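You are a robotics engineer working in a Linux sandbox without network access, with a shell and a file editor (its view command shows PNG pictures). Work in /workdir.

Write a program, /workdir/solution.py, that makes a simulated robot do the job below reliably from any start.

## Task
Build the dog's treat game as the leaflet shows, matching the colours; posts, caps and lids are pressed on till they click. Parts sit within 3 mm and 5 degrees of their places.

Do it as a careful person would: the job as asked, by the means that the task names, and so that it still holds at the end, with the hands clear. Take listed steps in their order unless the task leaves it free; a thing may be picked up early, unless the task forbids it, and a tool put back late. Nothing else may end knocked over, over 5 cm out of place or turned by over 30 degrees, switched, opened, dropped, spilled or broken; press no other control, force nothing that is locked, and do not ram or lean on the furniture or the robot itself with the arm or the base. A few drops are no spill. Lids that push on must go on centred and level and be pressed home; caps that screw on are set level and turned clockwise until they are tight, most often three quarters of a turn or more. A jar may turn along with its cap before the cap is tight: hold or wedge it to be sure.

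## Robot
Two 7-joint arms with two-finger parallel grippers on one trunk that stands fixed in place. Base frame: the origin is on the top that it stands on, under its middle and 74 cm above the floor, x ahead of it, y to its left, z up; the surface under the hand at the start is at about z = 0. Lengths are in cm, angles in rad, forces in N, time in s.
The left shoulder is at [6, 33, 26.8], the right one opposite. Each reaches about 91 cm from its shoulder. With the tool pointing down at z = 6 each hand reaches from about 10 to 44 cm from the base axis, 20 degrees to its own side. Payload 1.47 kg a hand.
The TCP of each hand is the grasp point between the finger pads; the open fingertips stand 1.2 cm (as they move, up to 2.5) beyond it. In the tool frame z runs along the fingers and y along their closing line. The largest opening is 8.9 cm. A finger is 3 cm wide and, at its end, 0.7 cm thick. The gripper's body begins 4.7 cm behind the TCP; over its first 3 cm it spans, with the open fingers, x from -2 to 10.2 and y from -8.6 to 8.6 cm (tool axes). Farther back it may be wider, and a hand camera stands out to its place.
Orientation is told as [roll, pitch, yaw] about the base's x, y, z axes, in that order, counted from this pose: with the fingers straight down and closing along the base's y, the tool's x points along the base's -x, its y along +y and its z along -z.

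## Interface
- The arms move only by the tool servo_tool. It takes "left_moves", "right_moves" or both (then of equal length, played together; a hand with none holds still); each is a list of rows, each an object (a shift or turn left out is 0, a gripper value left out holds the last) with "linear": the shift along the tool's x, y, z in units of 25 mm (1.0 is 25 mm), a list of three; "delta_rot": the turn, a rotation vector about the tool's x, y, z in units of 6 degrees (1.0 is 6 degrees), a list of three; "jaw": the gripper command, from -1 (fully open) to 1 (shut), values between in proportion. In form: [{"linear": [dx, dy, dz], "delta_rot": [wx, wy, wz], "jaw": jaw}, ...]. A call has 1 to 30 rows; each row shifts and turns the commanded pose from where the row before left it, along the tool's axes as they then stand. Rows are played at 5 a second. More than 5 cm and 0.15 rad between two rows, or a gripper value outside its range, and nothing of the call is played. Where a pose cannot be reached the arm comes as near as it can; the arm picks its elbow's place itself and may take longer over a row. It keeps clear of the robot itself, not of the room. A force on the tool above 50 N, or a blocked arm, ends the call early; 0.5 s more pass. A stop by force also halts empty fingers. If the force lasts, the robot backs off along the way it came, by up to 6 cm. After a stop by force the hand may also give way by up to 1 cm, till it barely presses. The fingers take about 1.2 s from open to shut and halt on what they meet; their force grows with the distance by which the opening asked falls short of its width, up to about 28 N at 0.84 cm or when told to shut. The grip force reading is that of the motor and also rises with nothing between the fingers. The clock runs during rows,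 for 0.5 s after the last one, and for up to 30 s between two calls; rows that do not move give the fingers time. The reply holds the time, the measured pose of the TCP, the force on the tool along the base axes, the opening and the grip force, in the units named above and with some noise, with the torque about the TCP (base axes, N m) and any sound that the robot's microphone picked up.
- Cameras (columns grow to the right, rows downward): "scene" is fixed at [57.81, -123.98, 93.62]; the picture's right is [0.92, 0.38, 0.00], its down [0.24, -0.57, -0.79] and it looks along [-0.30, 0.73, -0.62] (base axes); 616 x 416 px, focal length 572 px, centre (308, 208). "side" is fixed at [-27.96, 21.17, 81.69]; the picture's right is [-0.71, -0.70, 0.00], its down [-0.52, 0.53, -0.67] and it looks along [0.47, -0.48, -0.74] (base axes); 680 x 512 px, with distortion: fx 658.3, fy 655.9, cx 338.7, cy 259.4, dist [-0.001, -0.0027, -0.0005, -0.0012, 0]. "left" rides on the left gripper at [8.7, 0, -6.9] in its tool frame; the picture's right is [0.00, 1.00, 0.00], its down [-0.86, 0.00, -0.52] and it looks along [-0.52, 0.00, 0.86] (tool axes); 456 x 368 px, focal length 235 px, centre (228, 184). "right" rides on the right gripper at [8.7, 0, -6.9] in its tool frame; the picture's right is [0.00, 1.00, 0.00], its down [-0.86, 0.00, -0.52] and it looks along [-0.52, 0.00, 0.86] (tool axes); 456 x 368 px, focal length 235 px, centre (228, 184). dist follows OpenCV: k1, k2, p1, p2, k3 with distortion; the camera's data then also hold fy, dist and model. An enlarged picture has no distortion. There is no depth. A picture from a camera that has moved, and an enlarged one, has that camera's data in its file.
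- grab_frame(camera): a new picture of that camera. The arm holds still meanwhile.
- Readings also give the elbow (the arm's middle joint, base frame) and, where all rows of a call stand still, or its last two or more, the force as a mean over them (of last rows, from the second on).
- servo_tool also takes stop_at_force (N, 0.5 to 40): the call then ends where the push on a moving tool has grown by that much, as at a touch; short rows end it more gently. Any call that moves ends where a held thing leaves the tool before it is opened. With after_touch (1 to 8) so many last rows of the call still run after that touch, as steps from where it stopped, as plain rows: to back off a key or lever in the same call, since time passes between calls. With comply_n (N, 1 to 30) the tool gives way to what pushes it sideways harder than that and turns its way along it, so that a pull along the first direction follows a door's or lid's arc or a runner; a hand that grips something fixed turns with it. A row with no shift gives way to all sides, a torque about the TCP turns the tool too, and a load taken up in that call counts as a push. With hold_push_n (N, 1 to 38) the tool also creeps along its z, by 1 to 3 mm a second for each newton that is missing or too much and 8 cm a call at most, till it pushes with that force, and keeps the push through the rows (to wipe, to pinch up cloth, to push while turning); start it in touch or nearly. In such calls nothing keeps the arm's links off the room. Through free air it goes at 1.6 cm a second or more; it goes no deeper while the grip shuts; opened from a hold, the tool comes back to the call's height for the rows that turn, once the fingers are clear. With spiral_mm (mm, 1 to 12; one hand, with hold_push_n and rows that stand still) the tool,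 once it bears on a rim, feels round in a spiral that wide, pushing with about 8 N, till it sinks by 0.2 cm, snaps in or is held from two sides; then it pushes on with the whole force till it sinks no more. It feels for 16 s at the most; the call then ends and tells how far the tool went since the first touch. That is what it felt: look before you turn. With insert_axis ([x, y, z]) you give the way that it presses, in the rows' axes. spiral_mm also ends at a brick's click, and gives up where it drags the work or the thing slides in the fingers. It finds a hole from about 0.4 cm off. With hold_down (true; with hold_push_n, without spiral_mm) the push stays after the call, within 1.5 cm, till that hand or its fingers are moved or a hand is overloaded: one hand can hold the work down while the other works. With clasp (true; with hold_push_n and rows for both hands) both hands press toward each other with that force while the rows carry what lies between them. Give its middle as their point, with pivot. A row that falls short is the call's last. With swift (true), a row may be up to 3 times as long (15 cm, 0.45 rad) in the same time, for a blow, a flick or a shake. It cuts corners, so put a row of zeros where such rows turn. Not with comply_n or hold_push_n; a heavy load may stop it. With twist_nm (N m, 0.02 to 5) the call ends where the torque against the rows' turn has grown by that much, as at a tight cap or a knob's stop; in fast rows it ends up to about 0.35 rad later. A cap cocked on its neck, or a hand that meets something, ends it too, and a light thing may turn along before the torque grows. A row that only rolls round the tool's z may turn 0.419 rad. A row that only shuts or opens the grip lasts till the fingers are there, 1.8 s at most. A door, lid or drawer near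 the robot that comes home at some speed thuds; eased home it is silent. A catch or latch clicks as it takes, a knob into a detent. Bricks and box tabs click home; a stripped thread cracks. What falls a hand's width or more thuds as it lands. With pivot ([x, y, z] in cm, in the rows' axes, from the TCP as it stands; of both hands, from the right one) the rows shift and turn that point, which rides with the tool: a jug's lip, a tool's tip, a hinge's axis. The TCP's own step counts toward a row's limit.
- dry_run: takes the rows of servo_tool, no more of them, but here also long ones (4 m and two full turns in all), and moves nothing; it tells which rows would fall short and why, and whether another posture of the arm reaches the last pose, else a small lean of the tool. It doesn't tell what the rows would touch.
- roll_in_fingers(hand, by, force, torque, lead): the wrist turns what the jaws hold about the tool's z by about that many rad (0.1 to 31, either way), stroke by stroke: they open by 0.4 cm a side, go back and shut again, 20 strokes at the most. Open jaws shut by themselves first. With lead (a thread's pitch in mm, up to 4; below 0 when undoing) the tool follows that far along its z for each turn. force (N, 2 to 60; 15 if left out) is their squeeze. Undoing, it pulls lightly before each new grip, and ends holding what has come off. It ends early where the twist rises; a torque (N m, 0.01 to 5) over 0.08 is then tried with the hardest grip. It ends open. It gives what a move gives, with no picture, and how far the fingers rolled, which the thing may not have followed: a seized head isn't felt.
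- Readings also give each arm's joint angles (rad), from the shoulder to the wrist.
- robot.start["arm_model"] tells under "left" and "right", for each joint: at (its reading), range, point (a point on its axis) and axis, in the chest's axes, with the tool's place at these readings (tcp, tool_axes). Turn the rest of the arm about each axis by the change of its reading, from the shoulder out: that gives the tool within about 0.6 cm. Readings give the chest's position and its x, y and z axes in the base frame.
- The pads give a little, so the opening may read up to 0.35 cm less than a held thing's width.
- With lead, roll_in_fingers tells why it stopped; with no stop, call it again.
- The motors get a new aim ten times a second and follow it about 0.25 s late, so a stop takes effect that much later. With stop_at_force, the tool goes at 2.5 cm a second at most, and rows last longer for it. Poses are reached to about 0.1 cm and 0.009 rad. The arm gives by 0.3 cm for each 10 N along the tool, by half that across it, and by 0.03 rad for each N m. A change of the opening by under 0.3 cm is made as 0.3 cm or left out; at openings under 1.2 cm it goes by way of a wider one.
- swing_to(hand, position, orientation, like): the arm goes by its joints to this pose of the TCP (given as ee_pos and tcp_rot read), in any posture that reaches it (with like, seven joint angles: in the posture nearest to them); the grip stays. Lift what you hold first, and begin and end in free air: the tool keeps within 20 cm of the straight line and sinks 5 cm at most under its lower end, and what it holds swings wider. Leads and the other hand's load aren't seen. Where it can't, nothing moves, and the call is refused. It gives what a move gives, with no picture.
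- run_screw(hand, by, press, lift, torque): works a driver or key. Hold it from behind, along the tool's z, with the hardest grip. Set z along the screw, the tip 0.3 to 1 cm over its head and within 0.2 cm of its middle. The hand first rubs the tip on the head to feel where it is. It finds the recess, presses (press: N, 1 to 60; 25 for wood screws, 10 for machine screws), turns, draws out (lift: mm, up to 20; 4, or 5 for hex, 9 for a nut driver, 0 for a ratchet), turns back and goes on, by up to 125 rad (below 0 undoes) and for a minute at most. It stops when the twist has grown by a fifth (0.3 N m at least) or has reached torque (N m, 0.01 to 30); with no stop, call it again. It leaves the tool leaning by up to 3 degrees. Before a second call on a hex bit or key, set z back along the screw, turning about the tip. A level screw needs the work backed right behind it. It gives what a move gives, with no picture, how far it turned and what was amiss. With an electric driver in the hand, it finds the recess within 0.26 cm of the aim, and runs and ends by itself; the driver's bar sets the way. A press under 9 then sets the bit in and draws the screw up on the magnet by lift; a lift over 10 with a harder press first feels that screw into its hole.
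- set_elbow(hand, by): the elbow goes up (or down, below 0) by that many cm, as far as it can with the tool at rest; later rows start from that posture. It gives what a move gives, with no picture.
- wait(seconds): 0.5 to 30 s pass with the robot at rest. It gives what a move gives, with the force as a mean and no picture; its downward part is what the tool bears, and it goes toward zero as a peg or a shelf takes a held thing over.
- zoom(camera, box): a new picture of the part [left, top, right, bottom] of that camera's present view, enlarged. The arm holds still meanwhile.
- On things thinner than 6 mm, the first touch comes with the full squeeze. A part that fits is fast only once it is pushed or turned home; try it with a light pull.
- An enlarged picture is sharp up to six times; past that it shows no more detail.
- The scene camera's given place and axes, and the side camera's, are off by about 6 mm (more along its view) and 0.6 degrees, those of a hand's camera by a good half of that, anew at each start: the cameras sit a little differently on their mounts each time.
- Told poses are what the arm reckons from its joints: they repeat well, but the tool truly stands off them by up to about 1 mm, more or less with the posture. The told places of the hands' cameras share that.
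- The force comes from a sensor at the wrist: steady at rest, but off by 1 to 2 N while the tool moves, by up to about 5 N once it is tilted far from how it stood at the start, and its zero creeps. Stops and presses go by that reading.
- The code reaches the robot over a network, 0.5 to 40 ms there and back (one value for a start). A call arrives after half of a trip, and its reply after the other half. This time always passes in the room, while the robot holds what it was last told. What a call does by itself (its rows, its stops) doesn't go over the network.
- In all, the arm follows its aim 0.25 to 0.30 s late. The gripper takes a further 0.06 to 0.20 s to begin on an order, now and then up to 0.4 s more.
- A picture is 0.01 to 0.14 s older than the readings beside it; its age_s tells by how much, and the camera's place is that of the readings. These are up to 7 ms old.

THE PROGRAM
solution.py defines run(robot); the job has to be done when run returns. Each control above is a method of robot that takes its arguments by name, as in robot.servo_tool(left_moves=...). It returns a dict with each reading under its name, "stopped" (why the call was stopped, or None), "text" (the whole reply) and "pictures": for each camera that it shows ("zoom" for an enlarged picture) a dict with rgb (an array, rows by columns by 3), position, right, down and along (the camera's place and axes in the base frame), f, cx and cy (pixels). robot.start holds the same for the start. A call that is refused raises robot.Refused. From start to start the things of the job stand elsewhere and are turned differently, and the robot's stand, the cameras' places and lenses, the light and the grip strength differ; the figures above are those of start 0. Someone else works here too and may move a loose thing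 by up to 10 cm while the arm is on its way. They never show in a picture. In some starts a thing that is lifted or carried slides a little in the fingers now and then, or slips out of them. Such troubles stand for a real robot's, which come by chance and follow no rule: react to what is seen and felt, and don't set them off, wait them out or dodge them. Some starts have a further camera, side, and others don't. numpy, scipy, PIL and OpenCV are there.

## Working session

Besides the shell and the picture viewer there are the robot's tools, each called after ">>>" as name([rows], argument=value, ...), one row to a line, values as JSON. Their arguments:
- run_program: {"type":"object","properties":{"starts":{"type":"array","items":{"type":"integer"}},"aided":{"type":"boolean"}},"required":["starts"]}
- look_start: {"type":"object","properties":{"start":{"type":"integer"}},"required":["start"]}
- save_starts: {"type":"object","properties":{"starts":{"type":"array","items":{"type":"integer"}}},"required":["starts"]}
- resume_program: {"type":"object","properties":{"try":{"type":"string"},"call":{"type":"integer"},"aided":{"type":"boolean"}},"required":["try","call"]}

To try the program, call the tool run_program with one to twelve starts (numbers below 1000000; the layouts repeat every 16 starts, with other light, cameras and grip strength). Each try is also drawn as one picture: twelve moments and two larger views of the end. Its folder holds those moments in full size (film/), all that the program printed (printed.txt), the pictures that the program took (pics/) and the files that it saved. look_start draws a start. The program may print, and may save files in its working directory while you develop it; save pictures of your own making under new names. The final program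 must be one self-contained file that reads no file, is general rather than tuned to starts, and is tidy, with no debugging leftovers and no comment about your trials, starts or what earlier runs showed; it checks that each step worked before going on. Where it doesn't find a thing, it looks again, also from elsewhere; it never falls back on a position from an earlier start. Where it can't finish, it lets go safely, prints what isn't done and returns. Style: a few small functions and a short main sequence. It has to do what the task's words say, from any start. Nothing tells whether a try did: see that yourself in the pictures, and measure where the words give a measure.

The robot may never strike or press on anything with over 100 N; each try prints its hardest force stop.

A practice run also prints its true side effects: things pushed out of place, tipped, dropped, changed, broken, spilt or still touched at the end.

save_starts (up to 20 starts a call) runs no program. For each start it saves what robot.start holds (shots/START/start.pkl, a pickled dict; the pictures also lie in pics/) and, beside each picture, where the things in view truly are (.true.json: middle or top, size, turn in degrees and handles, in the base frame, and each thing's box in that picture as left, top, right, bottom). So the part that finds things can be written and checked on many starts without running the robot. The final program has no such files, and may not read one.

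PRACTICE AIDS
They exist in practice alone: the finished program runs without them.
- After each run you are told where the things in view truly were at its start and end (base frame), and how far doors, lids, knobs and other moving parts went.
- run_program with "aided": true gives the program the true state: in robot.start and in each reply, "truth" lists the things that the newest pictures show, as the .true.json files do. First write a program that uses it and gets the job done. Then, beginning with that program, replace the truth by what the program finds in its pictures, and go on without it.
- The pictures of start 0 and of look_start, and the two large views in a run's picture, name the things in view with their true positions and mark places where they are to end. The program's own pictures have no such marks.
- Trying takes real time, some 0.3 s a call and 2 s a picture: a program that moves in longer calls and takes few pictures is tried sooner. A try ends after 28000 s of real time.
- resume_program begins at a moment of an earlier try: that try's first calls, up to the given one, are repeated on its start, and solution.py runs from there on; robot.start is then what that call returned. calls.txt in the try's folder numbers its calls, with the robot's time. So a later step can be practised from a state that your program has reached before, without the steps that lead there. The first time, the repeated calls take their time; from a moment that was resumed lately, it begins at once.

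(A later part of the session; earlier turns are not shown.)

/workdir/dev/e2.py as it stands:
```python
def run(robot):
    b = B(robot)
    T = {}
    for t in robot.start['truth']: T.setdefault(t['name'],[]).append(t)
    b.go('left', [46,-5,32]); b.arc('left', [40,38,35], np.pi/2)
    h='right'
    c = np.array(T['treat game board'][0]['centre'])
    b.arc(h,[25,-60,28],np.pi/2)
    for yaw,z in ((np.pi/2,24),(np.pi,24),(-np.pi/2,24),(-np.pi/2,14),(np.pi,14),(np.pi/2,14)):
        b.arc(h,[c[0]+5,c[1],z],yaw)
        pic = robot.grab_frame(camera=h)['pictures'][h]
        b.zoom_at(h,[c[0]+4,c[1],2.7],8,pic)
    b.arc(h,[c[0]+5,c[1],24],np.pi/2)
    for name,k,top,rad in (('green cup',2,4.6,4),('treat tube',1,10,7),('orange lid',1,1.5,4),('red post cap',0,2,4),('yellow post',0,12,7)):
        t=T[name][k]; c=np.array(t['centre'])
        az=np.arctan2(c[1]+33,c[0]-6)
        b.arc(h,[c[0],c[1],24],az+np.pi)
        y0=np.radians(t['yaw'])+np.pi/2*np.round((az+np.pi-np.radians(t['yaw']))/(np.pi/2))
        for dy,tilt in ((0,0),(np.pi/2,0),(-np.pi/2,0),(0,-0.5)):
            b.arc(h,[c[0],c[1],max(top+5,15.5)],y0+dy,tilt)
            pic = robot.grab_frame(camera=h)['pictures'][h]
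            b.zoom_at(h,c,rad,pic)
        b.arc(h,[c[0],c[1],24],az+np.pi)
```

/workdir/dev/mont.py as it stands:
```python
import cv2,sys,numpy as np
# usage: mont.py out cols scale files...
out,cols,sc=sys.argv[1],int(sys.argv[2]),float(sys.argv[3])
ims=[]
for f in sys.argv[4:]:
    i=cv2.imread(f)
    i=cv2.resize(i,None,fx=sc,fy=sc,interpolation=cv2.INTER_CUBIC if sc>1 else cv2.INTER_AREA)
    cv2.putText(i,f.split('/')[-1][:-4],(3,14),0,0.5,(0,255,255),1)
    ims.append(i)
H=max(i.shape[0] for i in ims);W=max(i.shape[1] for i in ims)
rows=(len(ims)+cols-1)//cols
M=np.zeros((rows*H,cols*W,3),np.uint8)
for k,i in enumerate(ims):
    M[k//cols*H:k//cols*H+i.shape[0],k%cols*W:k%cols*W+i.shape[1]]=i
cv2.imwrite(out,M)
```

```bash
cd /workdir; cat runs/004_start0/printed.txt | cut -c1-220; cd runs/004_start0/pics; ls *zoom.png | tr '\n' ' '; f=($(ls *zoom.png)); python3 /workdir/dev/mont.py /workdir/dev/a.png 4 1 ${f[@]:0:14}; python3 /workdir/dev/mont.py /workdir/dev/b.png 4 1 ${f[@]:14}
```

```text
arc left [40 38 35] 1.57 err [ 0.01 -0.02 -0.03] [0.08, -0.466, -0.171, 2.129, -0.077, 1.466, -1.641] [-2.5, 34.59, 55.31] None
arc right [ 25 -60  28] 1.57 err [-0.05  0.03 -0.04] [-1.065, -0.513, 0.089, 2.37, 0.044, 1.279, 0.571] [1.6, -24.2, 54.88] None
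arc right [ 32.2 -27.   24. ] 1.57 err [ 0.06 -0.01  0.02] [-0.616, -0.942, 0.635, 2.588, 0.504, 1.41, 1.278] [-9.5, -18.2, 47.5] None
arc right [ 32.2 -27.   24. ] 3.14 err [ 0.05 -0.02  0.03] [-0.218, -0.78, 0.353, 2.611, 0.258, 1.292, -0.042] [-10.3, -27.5, 51.11] None
arc right [ 32.2 -27.   24. ] -1.57 err [ 0.06 -0.03  0.02] [0.175, -0.733, 0.038, 2.623, 0.031, 1.248, -1.375] [-9.47, -35.49, 52.1] None
arc right [ 32.2 -27.   14. ] -1.57 err [-0.05 -0.01 -0.01] [0.187, -0.607, 0.045, 2.847, 0.026, 0.904, -1.37] [-6.2, -35.1, 53.9] None
arc right [ 32.2 -27.   14. ] 3.14 err [ 0.03 -0.01  0.08] [-0.133, -0.651, 0.374, 2.843, 0.281, 0.929, 0.009] [-7.5, -29.31, 53.1] None
arc right [ 32.2 -27.   14. ] 1.57 err [-0.02 -0.04 -0.13] [-0.445, -0.75, 0.691, 2.82, 0.534, 1.018, 1.361] [-7.88, -22.7, 51.02] None
arc right [ 32.2 -27.   24. ] 1.57 err [-0.07  0.03  0.01] [-0.469, -0.878, 0.538, 2.606, 0.417, 1.353, 1.368] [-10.31, -21.7, 48.99] None
arc right [ 23.  -58.8  24. ] 2.15 err [-0.03 -0.01  0.09] [-0.763, -0.579, -0.19, 2.519, -0.115, 1.199, 0.108] [-3.2, -25.59, 54.1] None
arc right [ 23.  -58.8  15.5] 2.25 err [ 0.03 -0.01 -0.1 ] [-0.74, -0.469, -0.246, 2.698, -0.14, 0.908, 0.023] [-1.3, -28.1, 55.2] None
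arc right [ 23.  -58.8  15.5] 3.82 err [0.01 0.03 0.13] [-0.435, -0.541, -0.546, 2.693, -0.337, 0.948, -1.403] [-5.38, -30.7, 54.2] None
arc right [ 23.  -58.8  15.5] 0.68 err [ 0.01 -0.02  0.14] [-1.037, -0.466, 0.047, 2.702, 0.028, 0.904, 1.454] [1.89, -25.61, 55.3] None
arc right [ 23.  -58.8  15.5] 2.25 err [-0.01  0.04 -0.06] [-0.757, -0.03, -0.201, 2.278, -0.042, 1.389, -0.049] [8.41, -36.69, 56.2] None
arc right [ 23.  -58.8  24. ] 2.15 err [-0.01  0.02  0.02] [-0.792, -0.578, -0.168, 2.522, -0.098, 1.194, 0.094] [-2.81, -25.3, 54.21] None
arc right [  8.7 -62.   24. ] 1.66 err [-0.02 -0.05 -0.02] [-1.089, -0.674, -0.321, 2.56, -0.211, 1.237, 0.197] [-2.1, -20.99, 52.82] None
arc right [  8.7 -62.   15.5] 1.76 err [ 0.03 -0.01  0.03] [-1.073, -0.574, -0.403, 2.744, -0.262, 0.955, 0.119] [-1.51, -23.49, 53.98] None
arc right [  8.7 -62.   15.5] 3.33 err [ 0.06 -0.02  0.01] [-0.757, -0.696, -0.705, 2.735, -0.51, 1.028, -1.253] [-7.81, -24.71, 51.8] None
arc right [  8.7 -62.   15.5] 0.19 err [ 0.06  0.   -0.01] [-1.367, -0.538, -0.108, 2.752, -0.072, 0.927, 1.538] [3.3, -22.79, 54.58] None
arc right [  8.7 -62.   15.5] 1.76 err [0.08 0.   0.07] [-1.031, -0.086, -0.408, 2.332, -0.063, 1.395, -0.03] [5.39, -36.0, 56.39] None
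arc right [  8.7 -62.   24. ] 1.66 err [-0.14  0.04 -0.02] [-1.112, -0.682, -0.309, 2.571, -0.204, 1.229, 0.195] [-1.91, -20.61, 52.69] None
arc right [45.2 -0.3 24. ] 3.84 err [0.01 0.01 0.19] [0.129, 0.154, 0.604, 1.845, -0.094, 1.173, 0.068] [14.31, -28.9, 55.1] None
arc right [45.2 -0.3 15.5] 3.63 err [0.01 0.12 0.05] [0.106, 0.258, 0.63, 1.993, -0.19, 0.941, 0.346] [17.19, -28.69, 54.1] None
arc right [45.2 -0.3 15.5] 5.2 err [-0.03 -0.04  0.04] [-0.117, 0.316, 0.874, 1.99, -0.288, 0.963, -1.162] [18.69, -30.4, 53.6] None
arc right [45.2 -0.3 15.5] 2.06 err [ 0.02 -0.07  0.02] [0.302, 0.232, 0.415, 1.991, -0.113, 0.944, 1.864] [16.31, -27.59, 54.2] None
arc right [45.2 -0.3 15.5] 3.63 err [0.01 0.01 0.01] [0.241, 0.707, 0.604, 1.354, -0.223, 1.665, 0.363] [27.0, -24.82, 46.33] None
arc right [45.2 -0.3 24. ] 3.84 err [-0.04 -0.06 -0.03] [0.024, 0.168, 0.719, 1.85, -0.12, 1.173, 0.086] [14.7, -29.31, 54.99] None
arc right [26.6 15.2 24. ] 4.31 err [ 0.07  0.01 -0.06] [0.323, 0.284, 0.948, 1.784, -0.25, 1.204, 0.175] [15.21, -25.42, 54.1] None
arc right [26.6 15.2 15.5] 4.4 err [-0.08  0.04  0.09] [0.36, 0.38, 0.897, 1.93, -0.358, 0.991, 0.162] [17.6, -24.29, 52.81] None
arc right [26.6 15.2 15.5] 5.97 err [ 0.01  0.03 -0.05] [0.148, 0.56, 1.178, 1.906, -0.586, 1.08, -1.258] [22.31, -25.6, 50.6] None
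arc right [26.6 15.2 15.5] 2.83 err [ 0.02  0.   -0.11] [0.6, 0.312, 0.616, 1.93, -0.215, 0.969, 1.632] [15.09, -23.09, 53.41] None
arc right [26.6 15.2 15.5] 4.4 err [ 0.04 -0.01  0.07] [0.721, 0.827, 0.757, 1.225, -0.454, 1.782, 0.204] [21.79, -14.4, 43.8] None
arc right [26.6 15.2 24. ] 4.31 err [-0.02  0.   -0.04] [0.279, 0.297, 1.0, 1.787, -0.265, 1.203, 0.183] [15.6, -25.71, 54.0] None
arc right [22.6  8.8 24. ] 4.33 err [ 0.02 -0.01 -0.05] [0.119, -0.148, 1.026, 2.089, 0.141, 1.131, -0.105] [3.81, -28.69, 56.19] None
arc right [22.6  8.8 17. ] 4.36 err [ 0.03 -0.02  0.03] [0.122, 0.01, 1.072, 2.21, -0.009, 0.932, -0.028] [8.2, -28.11, 56.09] None
arc right [22.6  8.8 17. ] 5.93 err [ 0.03 -0.01  0.03] [0.141, 0.005, 1.052, 2.213, -0.009, 0.927, -1.592] [8.1, -28.1, 56.11] None
arc right [22.6  8.8 17. ] 2.79 err [ 0.03 -0.02  0.02] [0.225, 0.009, 0.969, 2.21, -0.009, 0.932, 1.55] [8.18, -28.11, 56.11] None
arc right [22.6  8.8 17. ] 4.36 err [-0.04  0.    0.08] [0.41, 0.639, 1.023, 1.642, -0.417, 1.67, 0.319] [22.2, -21.1, 48.71] None
arc right [22.6  8.8 24. ] 4.33 err [ 0.02 -0.06 -0.03] [-0.127, -0.248, 1.236, 2.082, 0.248, 1.154, -0.195] [1.21, -27.4, 55.6] None
008_zoom.png 011_zoom.png 015_zoom.png 018_zoom.png 021_zoom.png 025_zoom.png 031_zoom.png 034_zoom.png 038_zoom.png 041_zoom.png 047_zoom.png 051_zoom.png 055_zoom.png 058_zoom.png 066_zoom.png 070_zoom.png 074_zoom.png 077_zoom.png 083_zoom.png 087_zoom.png 091_zoom.png 094_zoom.png 100_zoom.png 103_zoom.png 107_zoom.png 110_zoom.png 
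```

View /workdir/dev/a.png

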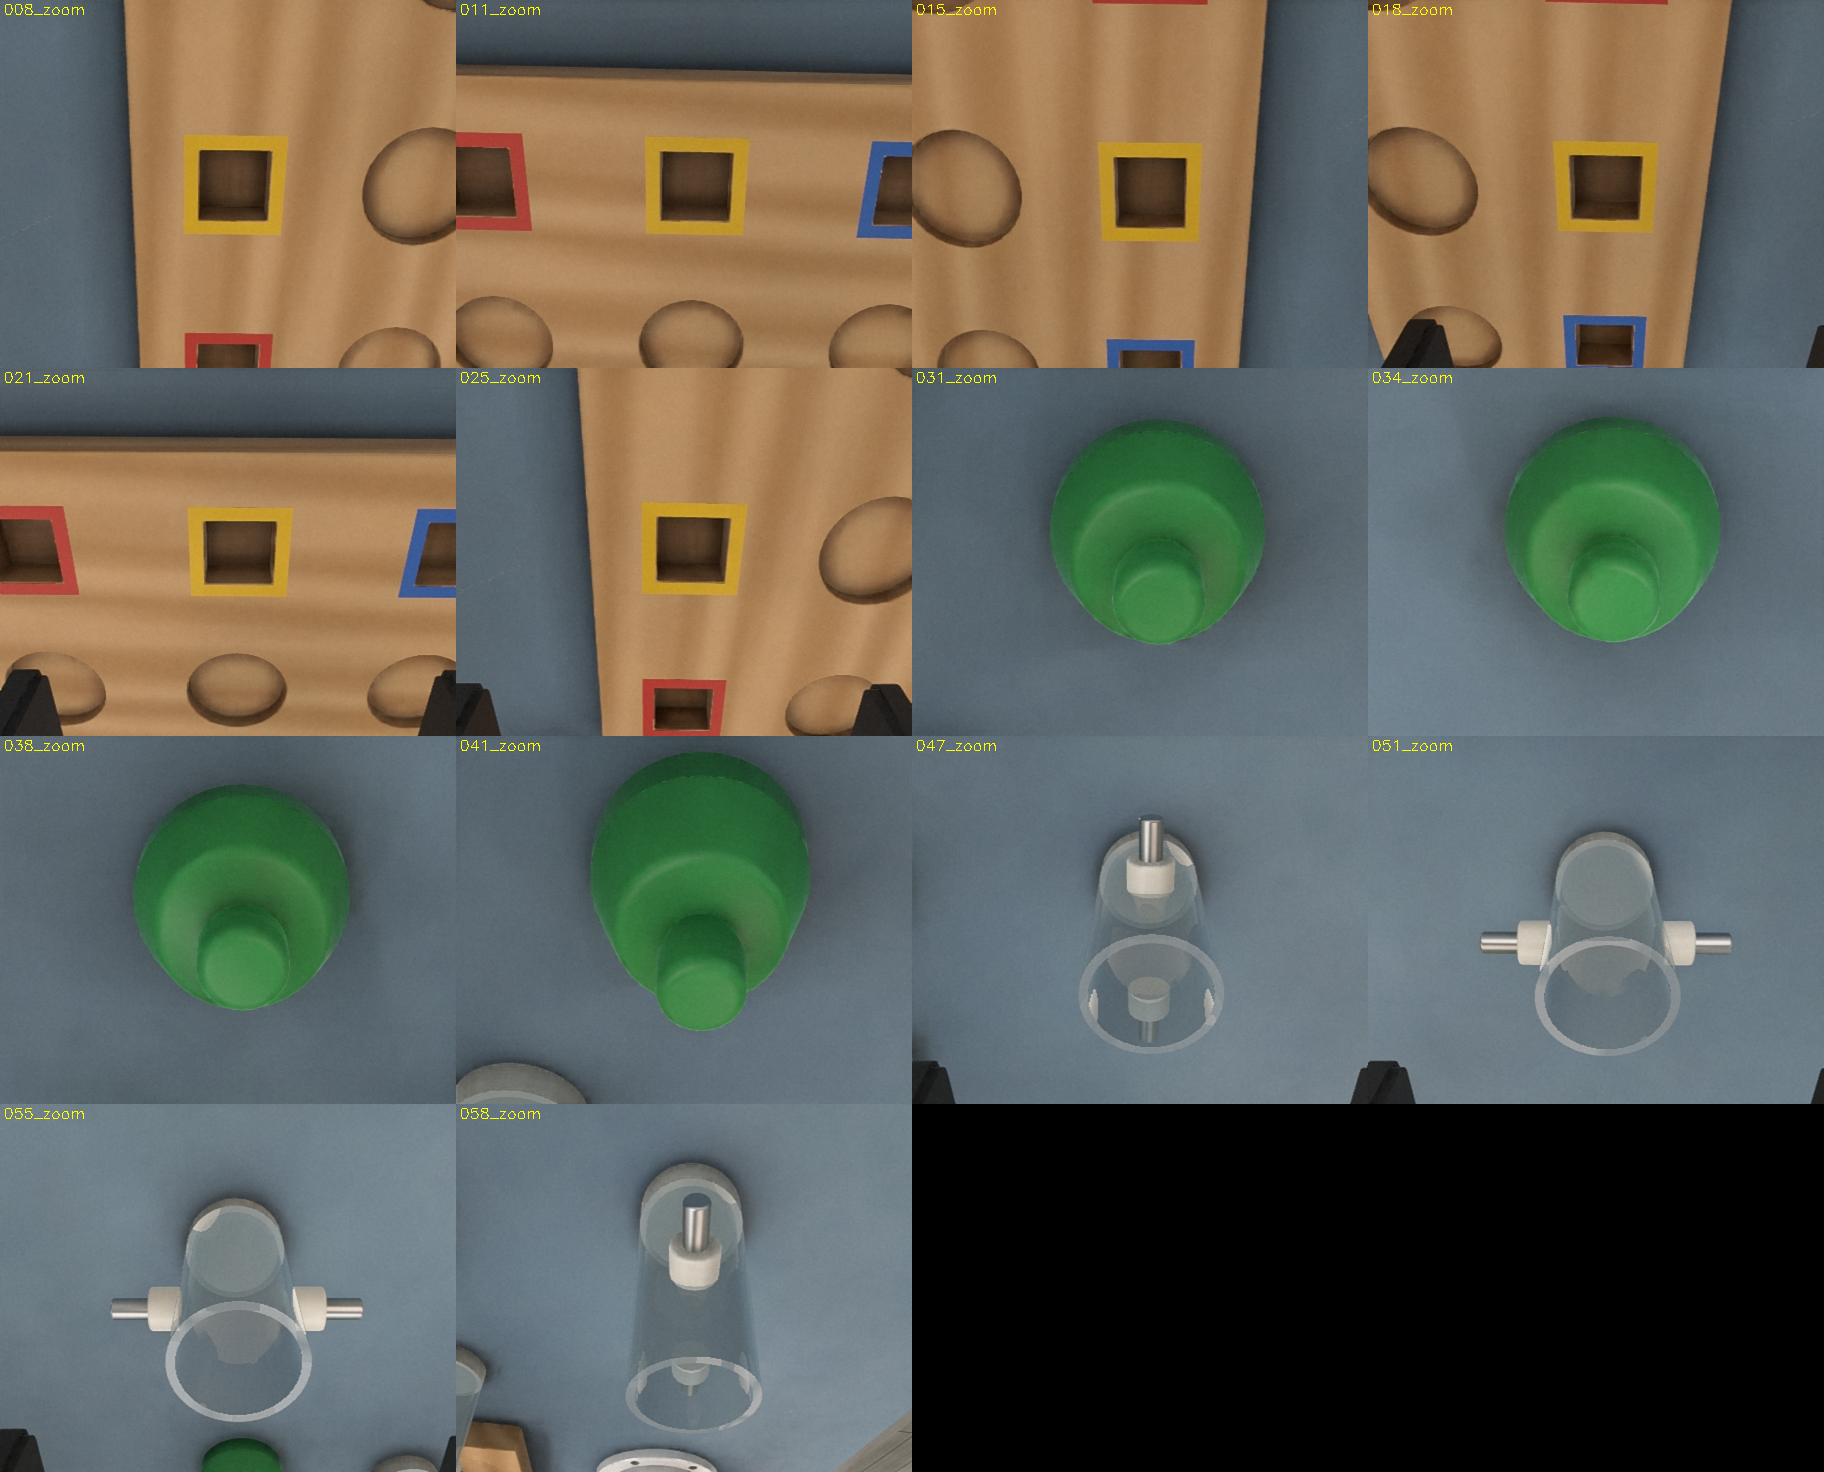

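View /workdir/dev/b.png

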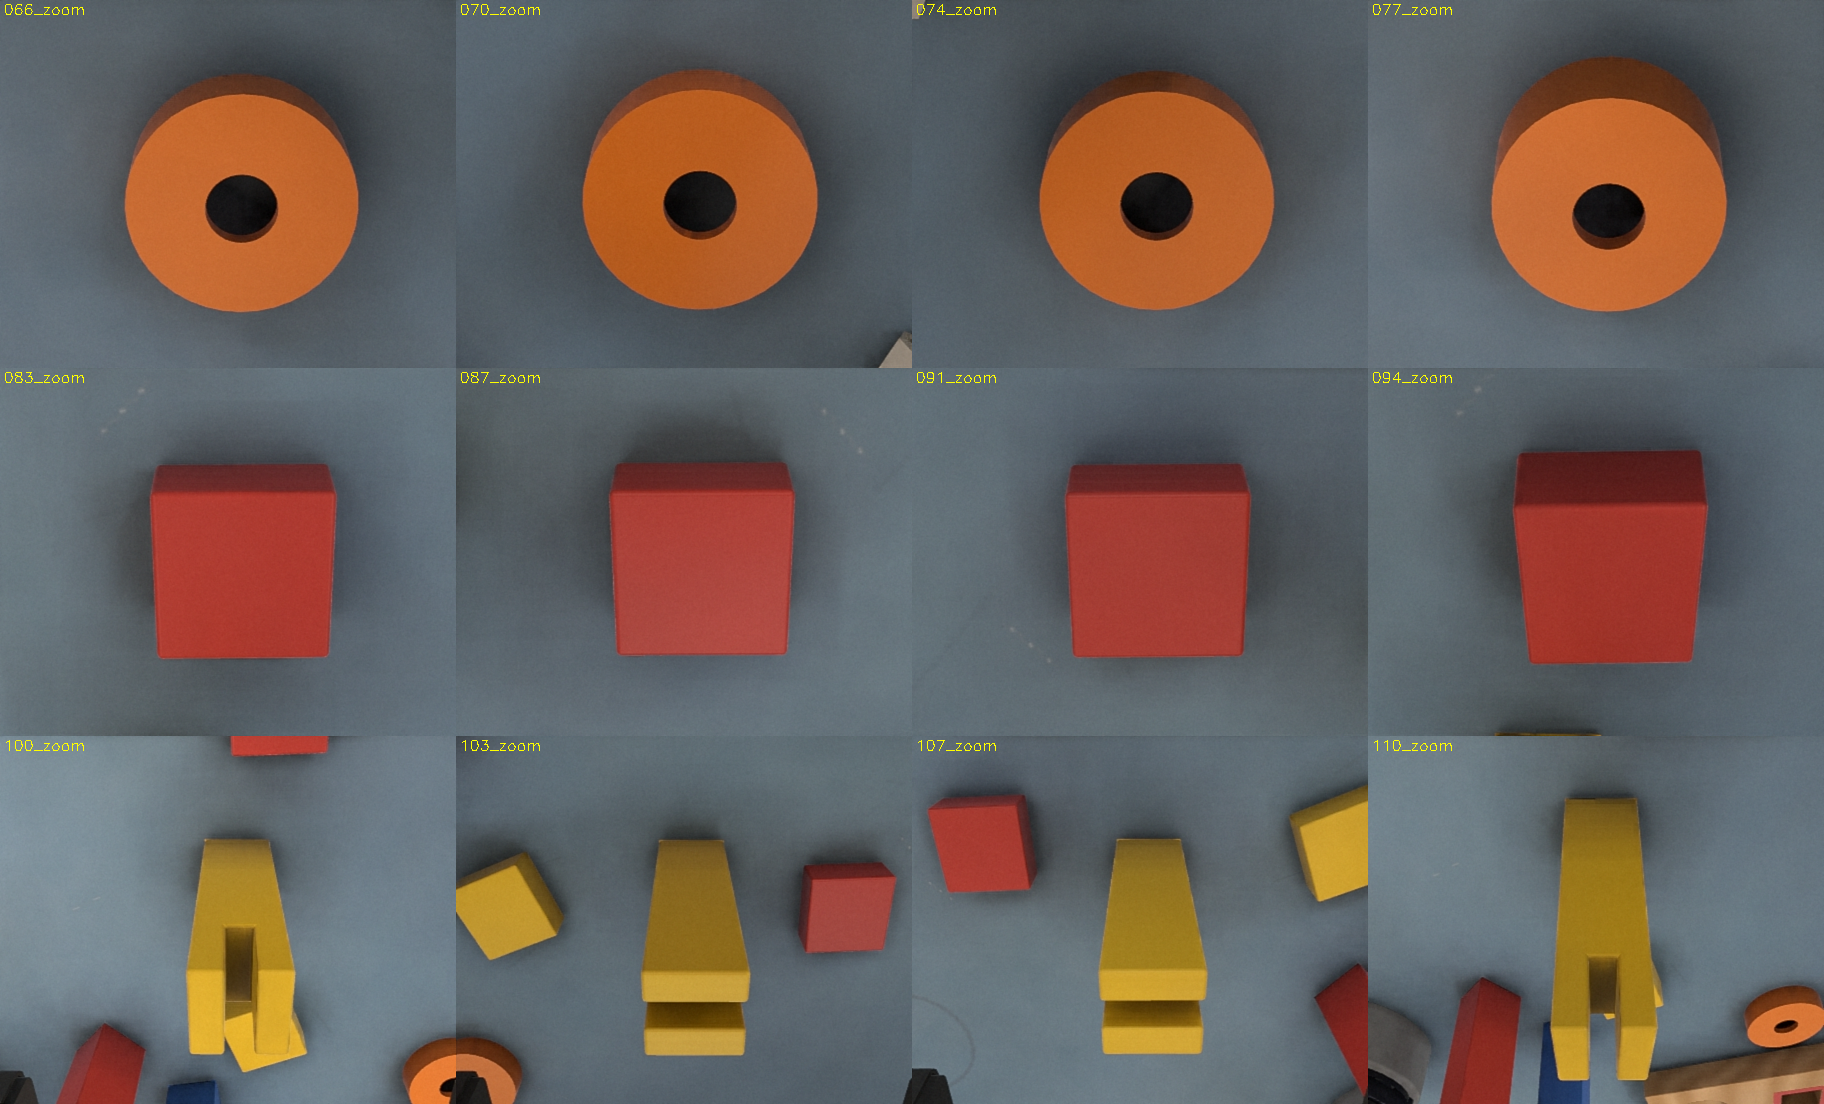

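```bash
cd /workdir; cat > dev/util.py <<'E'
import json, glob, pickle, cv2, numpy as np
def load(path):
    path=path.replace('.png','')
    d=json.load(open(path+'.json'))
    p={k:(np.array(v) if isinstance(v,list) else v) for k,v in d.items()}
    p['rgb']=cv2.imread(path+'.png')[...,::-1].copy()
    return p
def truth(s):
    th={}
    for f in glob.glob(f'shots/{s}/pics/*.true.json'):
        for t in json.load(open(f))['things']:
            th[(t['name'],tuple(t['centre']))]=t
    return list(th.values())
def proj(pic,X):
    d=np.array(X,float)-pic['position']
    return np.stack([pic['cx']+pic['f']*(d@pic['right'])/(d@pic['along']),pic['cy']+pic['f']*(d@pic['down'])/(d@pic['along'])],-1)
def ray(pic,u,v):
    return pic['along']+pic['right']*(u-pic['cx'])/pic['f']+pic['down']*(v-pic['cy'])/pic['f']
def back(pic,u,v,z=0):
    r=ray(pic,u,v); return pic['position']+r*(z-pic['position'][2])/r[2]
E
cat > dev/c1.py <<'E'
from util import *
out={}
for s in range(16):
  for cam in ('scene','side','left','right'):
    pic=load(f'shots/{s}/pics/000_{cam}')
    hsv=cv2.cvtColor(cv2.blur(pic['rgb'],(3,3)).astype(np.float32)/255,cv2.COLOR_RGB2HSV)
    H,W=hsv.shape[:2]
    for t in json.load(open(f'shots/{s}/pics/000_{cam}.true.json'))['things']:
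        c=np.array(t['centre']); n=t['name']
        if 'lid' in n: c=c+[1.6,0,0.7]
        u=proj(pic,c).astype(int)
        if 0<=u[0]<W and 0<=u[1]<H: out.setdefault(n.replace(' post cap','').replace(' post',''),[]).append(hsv[u[1],u[0]])
    m=(hsv[...,0]>180)&(hsv[...,0]<235)&(hsv[...,1]>0.17)
    out.setdefault('table',[]).append(np.median(hsv[m],0))
    out.setdefault('table99',[]).append(np.percentile(hsv[m],97,0))
np.set_printoptions(precision=2,suppress=True,linewidth=200)
for k,v in out.items():
    v=np.array(v); 
    if k=='red': v[:,0]=(v[:,0]+180)%360-180
    print(k,len(v)); print(np.percentile(v,[0,5,15,30,50,70,85,95,100],0).T)
p=load('shots/3/pics/000_scene')
print('layout3 table edge', back(p,0,208), back(p,362,35), back(p,616,230), back(p,480,416))
p=load('shots/0/pics/000_scene')
print('layout0 table', back(p,305,97), back(p,577,148), back(p,557,416), back(p,25,416))
p=load('shots/1/pics/000_scene')
print('layout1 table', back(p,30,316), back(p,362,87), back(p,594,168), back(p,500,416))
E
PYTHONPATH=dev python3 dev/c1.py; for s in 0 1 3 5 9; do cat shots/$s/pics/000_side.json; echo; cat shots/$s/pics/000_scene.json; echo; cat shots/$s/pics/000_right.json; echo; done
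```

```text
{"position": [-27.96, 21.17, 81.69], "right": [-0.7147, -0.6994, 0.0], "down": [-0.5168, 0.5281, -0.6738], "along": [0.4713, -0.4816, -0.7389], "f": 658.3, "cx": 338.7, "cy": 259.4, "fy": 655.9, "dist": [-0.001, -0.0027, -0.0005, -0.0012, 0], "model": "radial", "age_s": 0.098}
{"position": [57.81, -123.98, 93.62], "right": [0.9242, 0.382, 0.0], "down": [0.2366, -0.5724, -0.7851], "along": [-0.2999, 0.7256, -0.6194], "f": 571.5, "cx": 308.0, "cy": 208.0, "age_s": 0.113}
{"position": [-1.81, -73.09, 32.9], "right": [-0.0004, 1.0, -0.0005], "down": [0.8555, 0.0006, 0.5179], "along": [0.5179, -0.0002, -0.8555], "f": 234.7, "cx": 228.0, "cy": 184.0, "age_s": 0.101}
{"position": [-14.4, -45.11, 146.6], "right": [0.5542, -0.8324, 0.0], "down": [-0.7969, -0.5307, -0.2886], "along": [0.2402, 0.16, -0.9574], "f": 681.1, "cx": 338.7, "cy": 259.4, "fy": 678.6, "dist": [-0.001, -0.0027, -0.0005, -0.0012, 0], "model": "radial", "age_s": 0.109}
{"position": [63.0, -88.82, 77.2], "right": [0.7735, 0.6338, 0.0], "down": [0.4523, -0.552, -0.7005], "along": [-0.4439, 0.5418, -0.7137], "f": 372.2, "cx": 308.0, "cy": 208.0, "age_s": 0.116}
{"position": [10.07, -70.96, 40.0], "right": [0.0005, 1.0, -0.0016], "down": [0.8562, 0.0005, 0.5166], "along": [0.5166, -0.0016, -0.8562], "f": 234.7, "cx": 228.0, "cy": 184.0, "age_s": 0.102}
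{"position": [-38.12, 23.53, 65.9], "right": [-0.125, -0.9922, 0.0], "down": [-0.5877, 0.0741, -0.8057], "along": [0.7994, -0.1008, -0.5923], "f": 572.7, "cx": 338.7, "cy": 259.4, "fy": 570.6, "dist": [-0.001, -0.0027, -0.0005, -0.0012, 0], "model": "radial", "age_s": 0.095}
{"position": [99.78, 60.23, 73.36], "right": [-0.7196, 0.6944, 0.0], "down": [0.439, 0.4549, -0.7748], "along": [-0.538, -0.5575, -0.6322], "f": 571.5, "cx": 308.0, "cy": 208.0, "age_s": 0.084}
{"position": [28.81, -11.5, 38.1], "right": [-0.0002, 1.0, 0.0002], "down": [0.8557, 0.0, 0.5175], "along": [0.5175, 0.0002, -0.8557], "f": 234.7, "cx": 228.0, "cy": 184.0, "age_s": 0.032}
{"position": [-4.83, 30.86, 87.07], "right": [-0.8726, -0.4885, 0.0], "down": [-0.38, 0.6788, -0.6284], "along": [0.307, -0.5483, -0.7779], "f": 481.2, "cx": 338.7, "cy": 259.4, "fy": 479.5, "dist": [-0.001, -0.0027, -0.0005, -0.0012, 0], "model": "radial", "age_s": 0.102}
{"position": [54.19, -108.84, 112.54], "right": [0.9025, 0.4306, 0.0], "down": [0.3331, -0.6982, -0.6337], "along": [-0.2729, 0.5719, -0.7736], "f": 494.1, "cx": 308.0, "cy": 208.0, "age_s": 0.088}
{"position": [-1.84, -73.06, 33.0], "right": [-0.001, 1.0, 0.0003], "down": [0.8553, 0.0007, 0.5181], "along": [0.5181, 0.0008, -0.8553], "f": 234.7, "cx": 228.0, "cy": 184.0, "age_s": 0.09}
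{"position": [-44.27, -95.58, 109.37], "right": [0.7319, -0.6814, 0.0], "down": [-0.4878, -0.5239, -0.6982], "along": [0.4758, 0.511, -0.7159], "f": 692.6, "cx": 338.7, "cy": 259.4, "fy": 690.1, "dist": [-0.001, -0.0027, -0.0005, -0.0012, 0], "model": "radial", "age_s": 0.078}
{"position": [70.23, -71.12, 85.07], "right": [0.6569, 0.754, 0.0], "down": [0.5842, -0.5089, -0.6322], "along": [-0.4767, 0.4153, -0.7748], "f": 378.1, "cx": 308.0, "cy": 208.0, "age_s": 0.059}
{"position": [26.64, -53.5, 40.7], "right": [0.001, 1.0, -0.001], "down": [0.8561, -0.0004, 0.5169], "along": [0.5169, -0.0012, -0.8561], "f": 234.7, "cx": 228.0, "cy": 184.0, "age_s": 0.026}Traceback (most recent call last):
  File "/workdir/dev/c1.py", line 1, in <module>
    from util import *
  File "/workdir/dev/util.py", line 1, in <module>
    import json, glob, pickle, cv2, numpy as np
ModuleNotFoundError: No module named 'cv2'
```

>>> save_starts(starts=[16,17,19,35,100,1003,5000,77777])

```text
shots/16: start.pkl, pics/000_scene.true.json, pics/000_right.true.json, pics/000_left.true.json, pics/000_side.true.json
shots/17: start.pkl, pics/000_scene.true.json, pics/000_right.true.json, pics/000_left.true.json, pics/000_side.true.json
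shots/19: start.pkl, pics/000_scene.true.json, pics/000_right.true.json, pics/000_left.true.json, pics/000_side.true.json
shots/35: start.pkl, pics/000_scene.true.json, pics/000_right.true.json, pics/000_left.true.json, pics/000_side.true.json
shots/100: start.pkl, pics/000_scene.true.json, pics/000_right.true.json, pics/000_left.true.json, pics/000_side.true.json
shots/1003: start.pkl, pics/000_scene.true.json, pics/000_right.true.json, pics/000_left.true.json, pics/000_side.true.json
shots/5000: start.pkl, pics/000_scene.true.json, pics/000_right.true.json, pics/000_left.true.json, pics/000_side.true.json
shots/77777: start.pkl, pics/000_scene.true.json, pics/000_right.true.json, pics/000_left.true.json, pics/000_side.true.json
```

```bash
cd /workdir; python3 dev/c1.py; python3 - <<'E'
import sys; sys.path.insert(0,'dev')
from util import *
for s in (0,16,1,17,3,19,35,100,4,1003,11,5000,8,77777):
    d=pickle.load(open(f'shots/{s}/start.pkl','rb'))
    t={x['name']:x for x in truth(s)}
    print(s,s%16,t['treat game board']['centre'],t['treat game board']['yaw'],t['red post']['centre'],d['left_ee_pos'],d['right_ee_pos'],d['pictures']['scene']['position'],d['pictures']['scene']['f'],d['pictures']['right']['f'],list(d['pictures']))
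E
python3 dev/mont.py dev/a.png 3 1 shots/{16,17,19,35,100,1003}/pics/000_scene.png shots/{3,19,35}/pics/000_side.png
```

```text
treat game board 43
[[ 30.    30.95  32.46  33.1   34.41  35.61  35.95  37.91 165.  ]
 [  0.08   0.32   0.35   0.37   0.39   0.42   0.45   0.47   0.52]
 [  0.52   0.56   0.59   0.61   0.64   0.73   0.79   0.84   0.98]]
green cup 141
[[ 67.5  127.5  130.91 133.68 135.71 137.89 140.43 195.   223.64]
 [  0.03   0.14   0.49   0.54   0.57   0.61   0.64   0.68   0.76]
 [  0.13   0.27   0.33   0.36   0.4    0.46   0.51   0.61   0.98]]
treat tube 87
[[ 42.86 105.43 183.6  193.33 197.78 201.27 204.64 206.77 220.  ]
 [  0.02   0.04   0.06   0.12   0.19   0.24   0.27   0.29   0.33]
 [  0.26   0.4    0.45   0.48   0.55   0.62   0.69   0.91   1.  ]]
red 69
[[-155.56 -139.22   -2.31    0.67    1.94    3.01    4.55   22.58   90.  ]
 [   0.02    0.12    0.53    0.59    0.64    0.66    0.68    0.73    0.83]
 [   0.2     0.27    0.37    0.44    0.53    0.61    0.68    0.76    1.  ]]
yellow 73
[[  3.3   43.82  45.41  46.23  47.59  48.81  51.17 192.48 219.55]
 [  0.03   0.19   0.61   0.66   0.71   0.75   0.79   0.8    0.83]
 [  0.29   0.37   0.42   0.54   0.65   0.73   0.81   0.96   1.  ]]
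blue 73
[[ 94.29 215.26 216.36 216.87 217.58 218.06 218.72 219.69 220.41]
 [  0.1    0.48   0.58   0.64   0.67   0.7    0.72   0.75   0.78]
 [  0.27   0.34   0.41   0.48   0.56   0.64   0.69   0.81   0.99]]
orange lid 94
[[ 14.55  18.95  22.07  23.28  24.62  25.79  27.62 192.57 210.  ]
 [  0.01   0.17   0.44   0.59   0.68   0.71   0.76   0.79   0.81]
 [  0.2    0.39   0.53   0.62   0.7    0.8    0.89   0.97   1.  ]]
leaflet 49
[[  6.32  34.57  38.43  41.93  54.    92.57 147.43 205.03 240.  ]
 [  0.01   0.02   0.05   0.06   0.08   0.18   0.23   0.3    0.35]
 [  0.02   0.15   0.21   0.5    0.57   0.64   0.7    0.84   0.9 ]]
table 64
[[196.   198.52 201.51 203.11 204.64 206.15 207.5  208.79 210.  ]
 [  0.19   0.22   0.25   0.27   0.3    0.32   0.34   0.36   0.39]
 [  0.36   0.44   0.47   0.5    0.54   0.59   0.62   0.7    0.81]]
table99 64
[[200.93 203.22 205.16 206.64 209.63 212.18 217.2  221.31 223.33]
 [  0.23   0.27   0.29   0.31   0.34   0.36   0.38   0.39   0.42]
 [  0.39   0.52   0.56   0.6    0.63   0.69   0.72   0.81   0.96]]
layout3 table edge [ 82.35 -47.89   0.  ] [-36.53 -55.92   0.  ] [-0.94 41.86  0.  ] [52.05 45.55  0.  ]
layout0 table [-12.51  43.4    0.  ] [77.04 44.35  0.  ] [ 77.35 -53.26   0.  ] [-11.64 -90.04   0.  ]
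layout1 table [-11.96 -96.55   0.  ] [-13.05  40.36   0.  ] [75.32 42.76  0.  ] [ 77.52 -49.68   0.  ]
0 0 [27.2, -27.0, 1.4] -91.0 [11.9, 0.7, 6.0] [46.01, -4.87, 22.4] [6.89, -73.05, 26.02] [  57.81 -123.98   93.62] 571.5 234.7 ['scene', 'right', 'left', 'side']
16 0 [27.2, -27.0, 1.4] -91.0 [11.9, 0.7, 6.0] [38.86, -4.69, 27.76] [6.87, -73.01, 35.46] [ 71.14 -69.27  85.62] 456.4 234.7 ['scene', 'right', 'left', 'side']
1 1 [30.5, -23.7, 1.4] -73.0 [9.2, 11.3, 6.0] [46.19, -1.08, 35.36] [18.78, -70.98, 33.13] [ 63.   -88.82  77.2 ] 372.2 234.7 ['scene', 'right', 'left', 'side']
17 1 [30.5, -23.7, 1.4] -73.0 [9.2, 11.3, 6.0] [38.59, -6.4, 31.09] [37.0, -40.99, 30.32] [ 64.53 -71.98  90.37] 349.8 234.7 ['scene', 'right', 'left', 'side']
3 3 [45.2, -0.8, 1.4] -178.0 [69.6, 23.4, 6.0] [41.86, 19.77, 26.34] [37.43, -11.48, 31.22] [99.78 60.23 73.36] 571.5 234.7 ['scene', 'right', 'left', 'side']
19 3 [45.2, -0.8, 1.4] -178.0 [69.6, 23.4, 6.0] [45.93, 24.81, 26.9] [37.02, -12.79, 32.4] [-38.8   20.75  65.22] 474.1 234.7 ['scene', 'right', 'left', 'side']
35 3 [45.2, -0.8, 1.4] -178.0 [69.6, 23.4, 6.0] [41.89, 19.67, 30.21] [42.73, -17.75, 26.89] [119.26  93.84  80.31] 571.5 234.7 ['scene', 'right', 'left', 'side']
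100 4 [25.8, -26.7, 1.4] -81.0 [12.4, 8.0, 6.0] [38.86, -4.28, 31.26] [6.87, -73.03, 29.57] [76.84 23.92 65.64] 477.9 234.7 ['scene', 'right', 'left', 'side']
4 4 [25.8, -26.7, 1.4] -81.0 [12.4, 8.0, 6.0] [46.25, -0.91, 35.36] [6.82, -73.04, 26.47] [  60.24 -102.08   63.27] 492.4 234.7 ['scene', 'right', 'left', 'side']
1003 11 [34.3, -27.8, 1.4] -108.0 [16.9, 5.4, 6.0] [38.89, -4.38, 28.8] [6.82, -73.01, 26.15] [ 63.21 -94.21  78.29] 432.8 234.7 ['scene', 'right', 'left', 'side']
11 11 [34.3, -27.8, 1.4] -108.0 [16.9, 5.4, 6.0] [46.25, 0.02, 29.24] [35.03, -49.29, 35.39] [ 72.17 -83.24  78.73] 424.7 234.7 ['scene', 'right', 'left', 'side']
5000 8 [33.7, -28.7, 1.4] -82.0 [18.1, 9.3, 6.0] [45.92, -5.53, 22.46] [6.85, -73.07, 31.52] [ 75.76 -49.43  93.5 ] 459.7 234.7 ['scene', 'right', 'left', 'side']
8 8 [33.7, -28.7, 1.4] -82.0 [18.1, 9.3, 6.0] [45.73, -7.19, 22.43] [6.8, -73.03, 26.95] [ 71.31 -77.31  83.84] 386.8 234.7 ['scene', 'right', 'left', 'side']
77777 1 [30.5, -23.7, 1.4] -73.0 [9.2, 11.3, 6.0] [46.23, -2.62, 31.76] [33.73, -44.5, 35.42] [ 72.03 -65.57  88.65] 361.7 234.7 ['scene', 'right', 'left', 'side']
```

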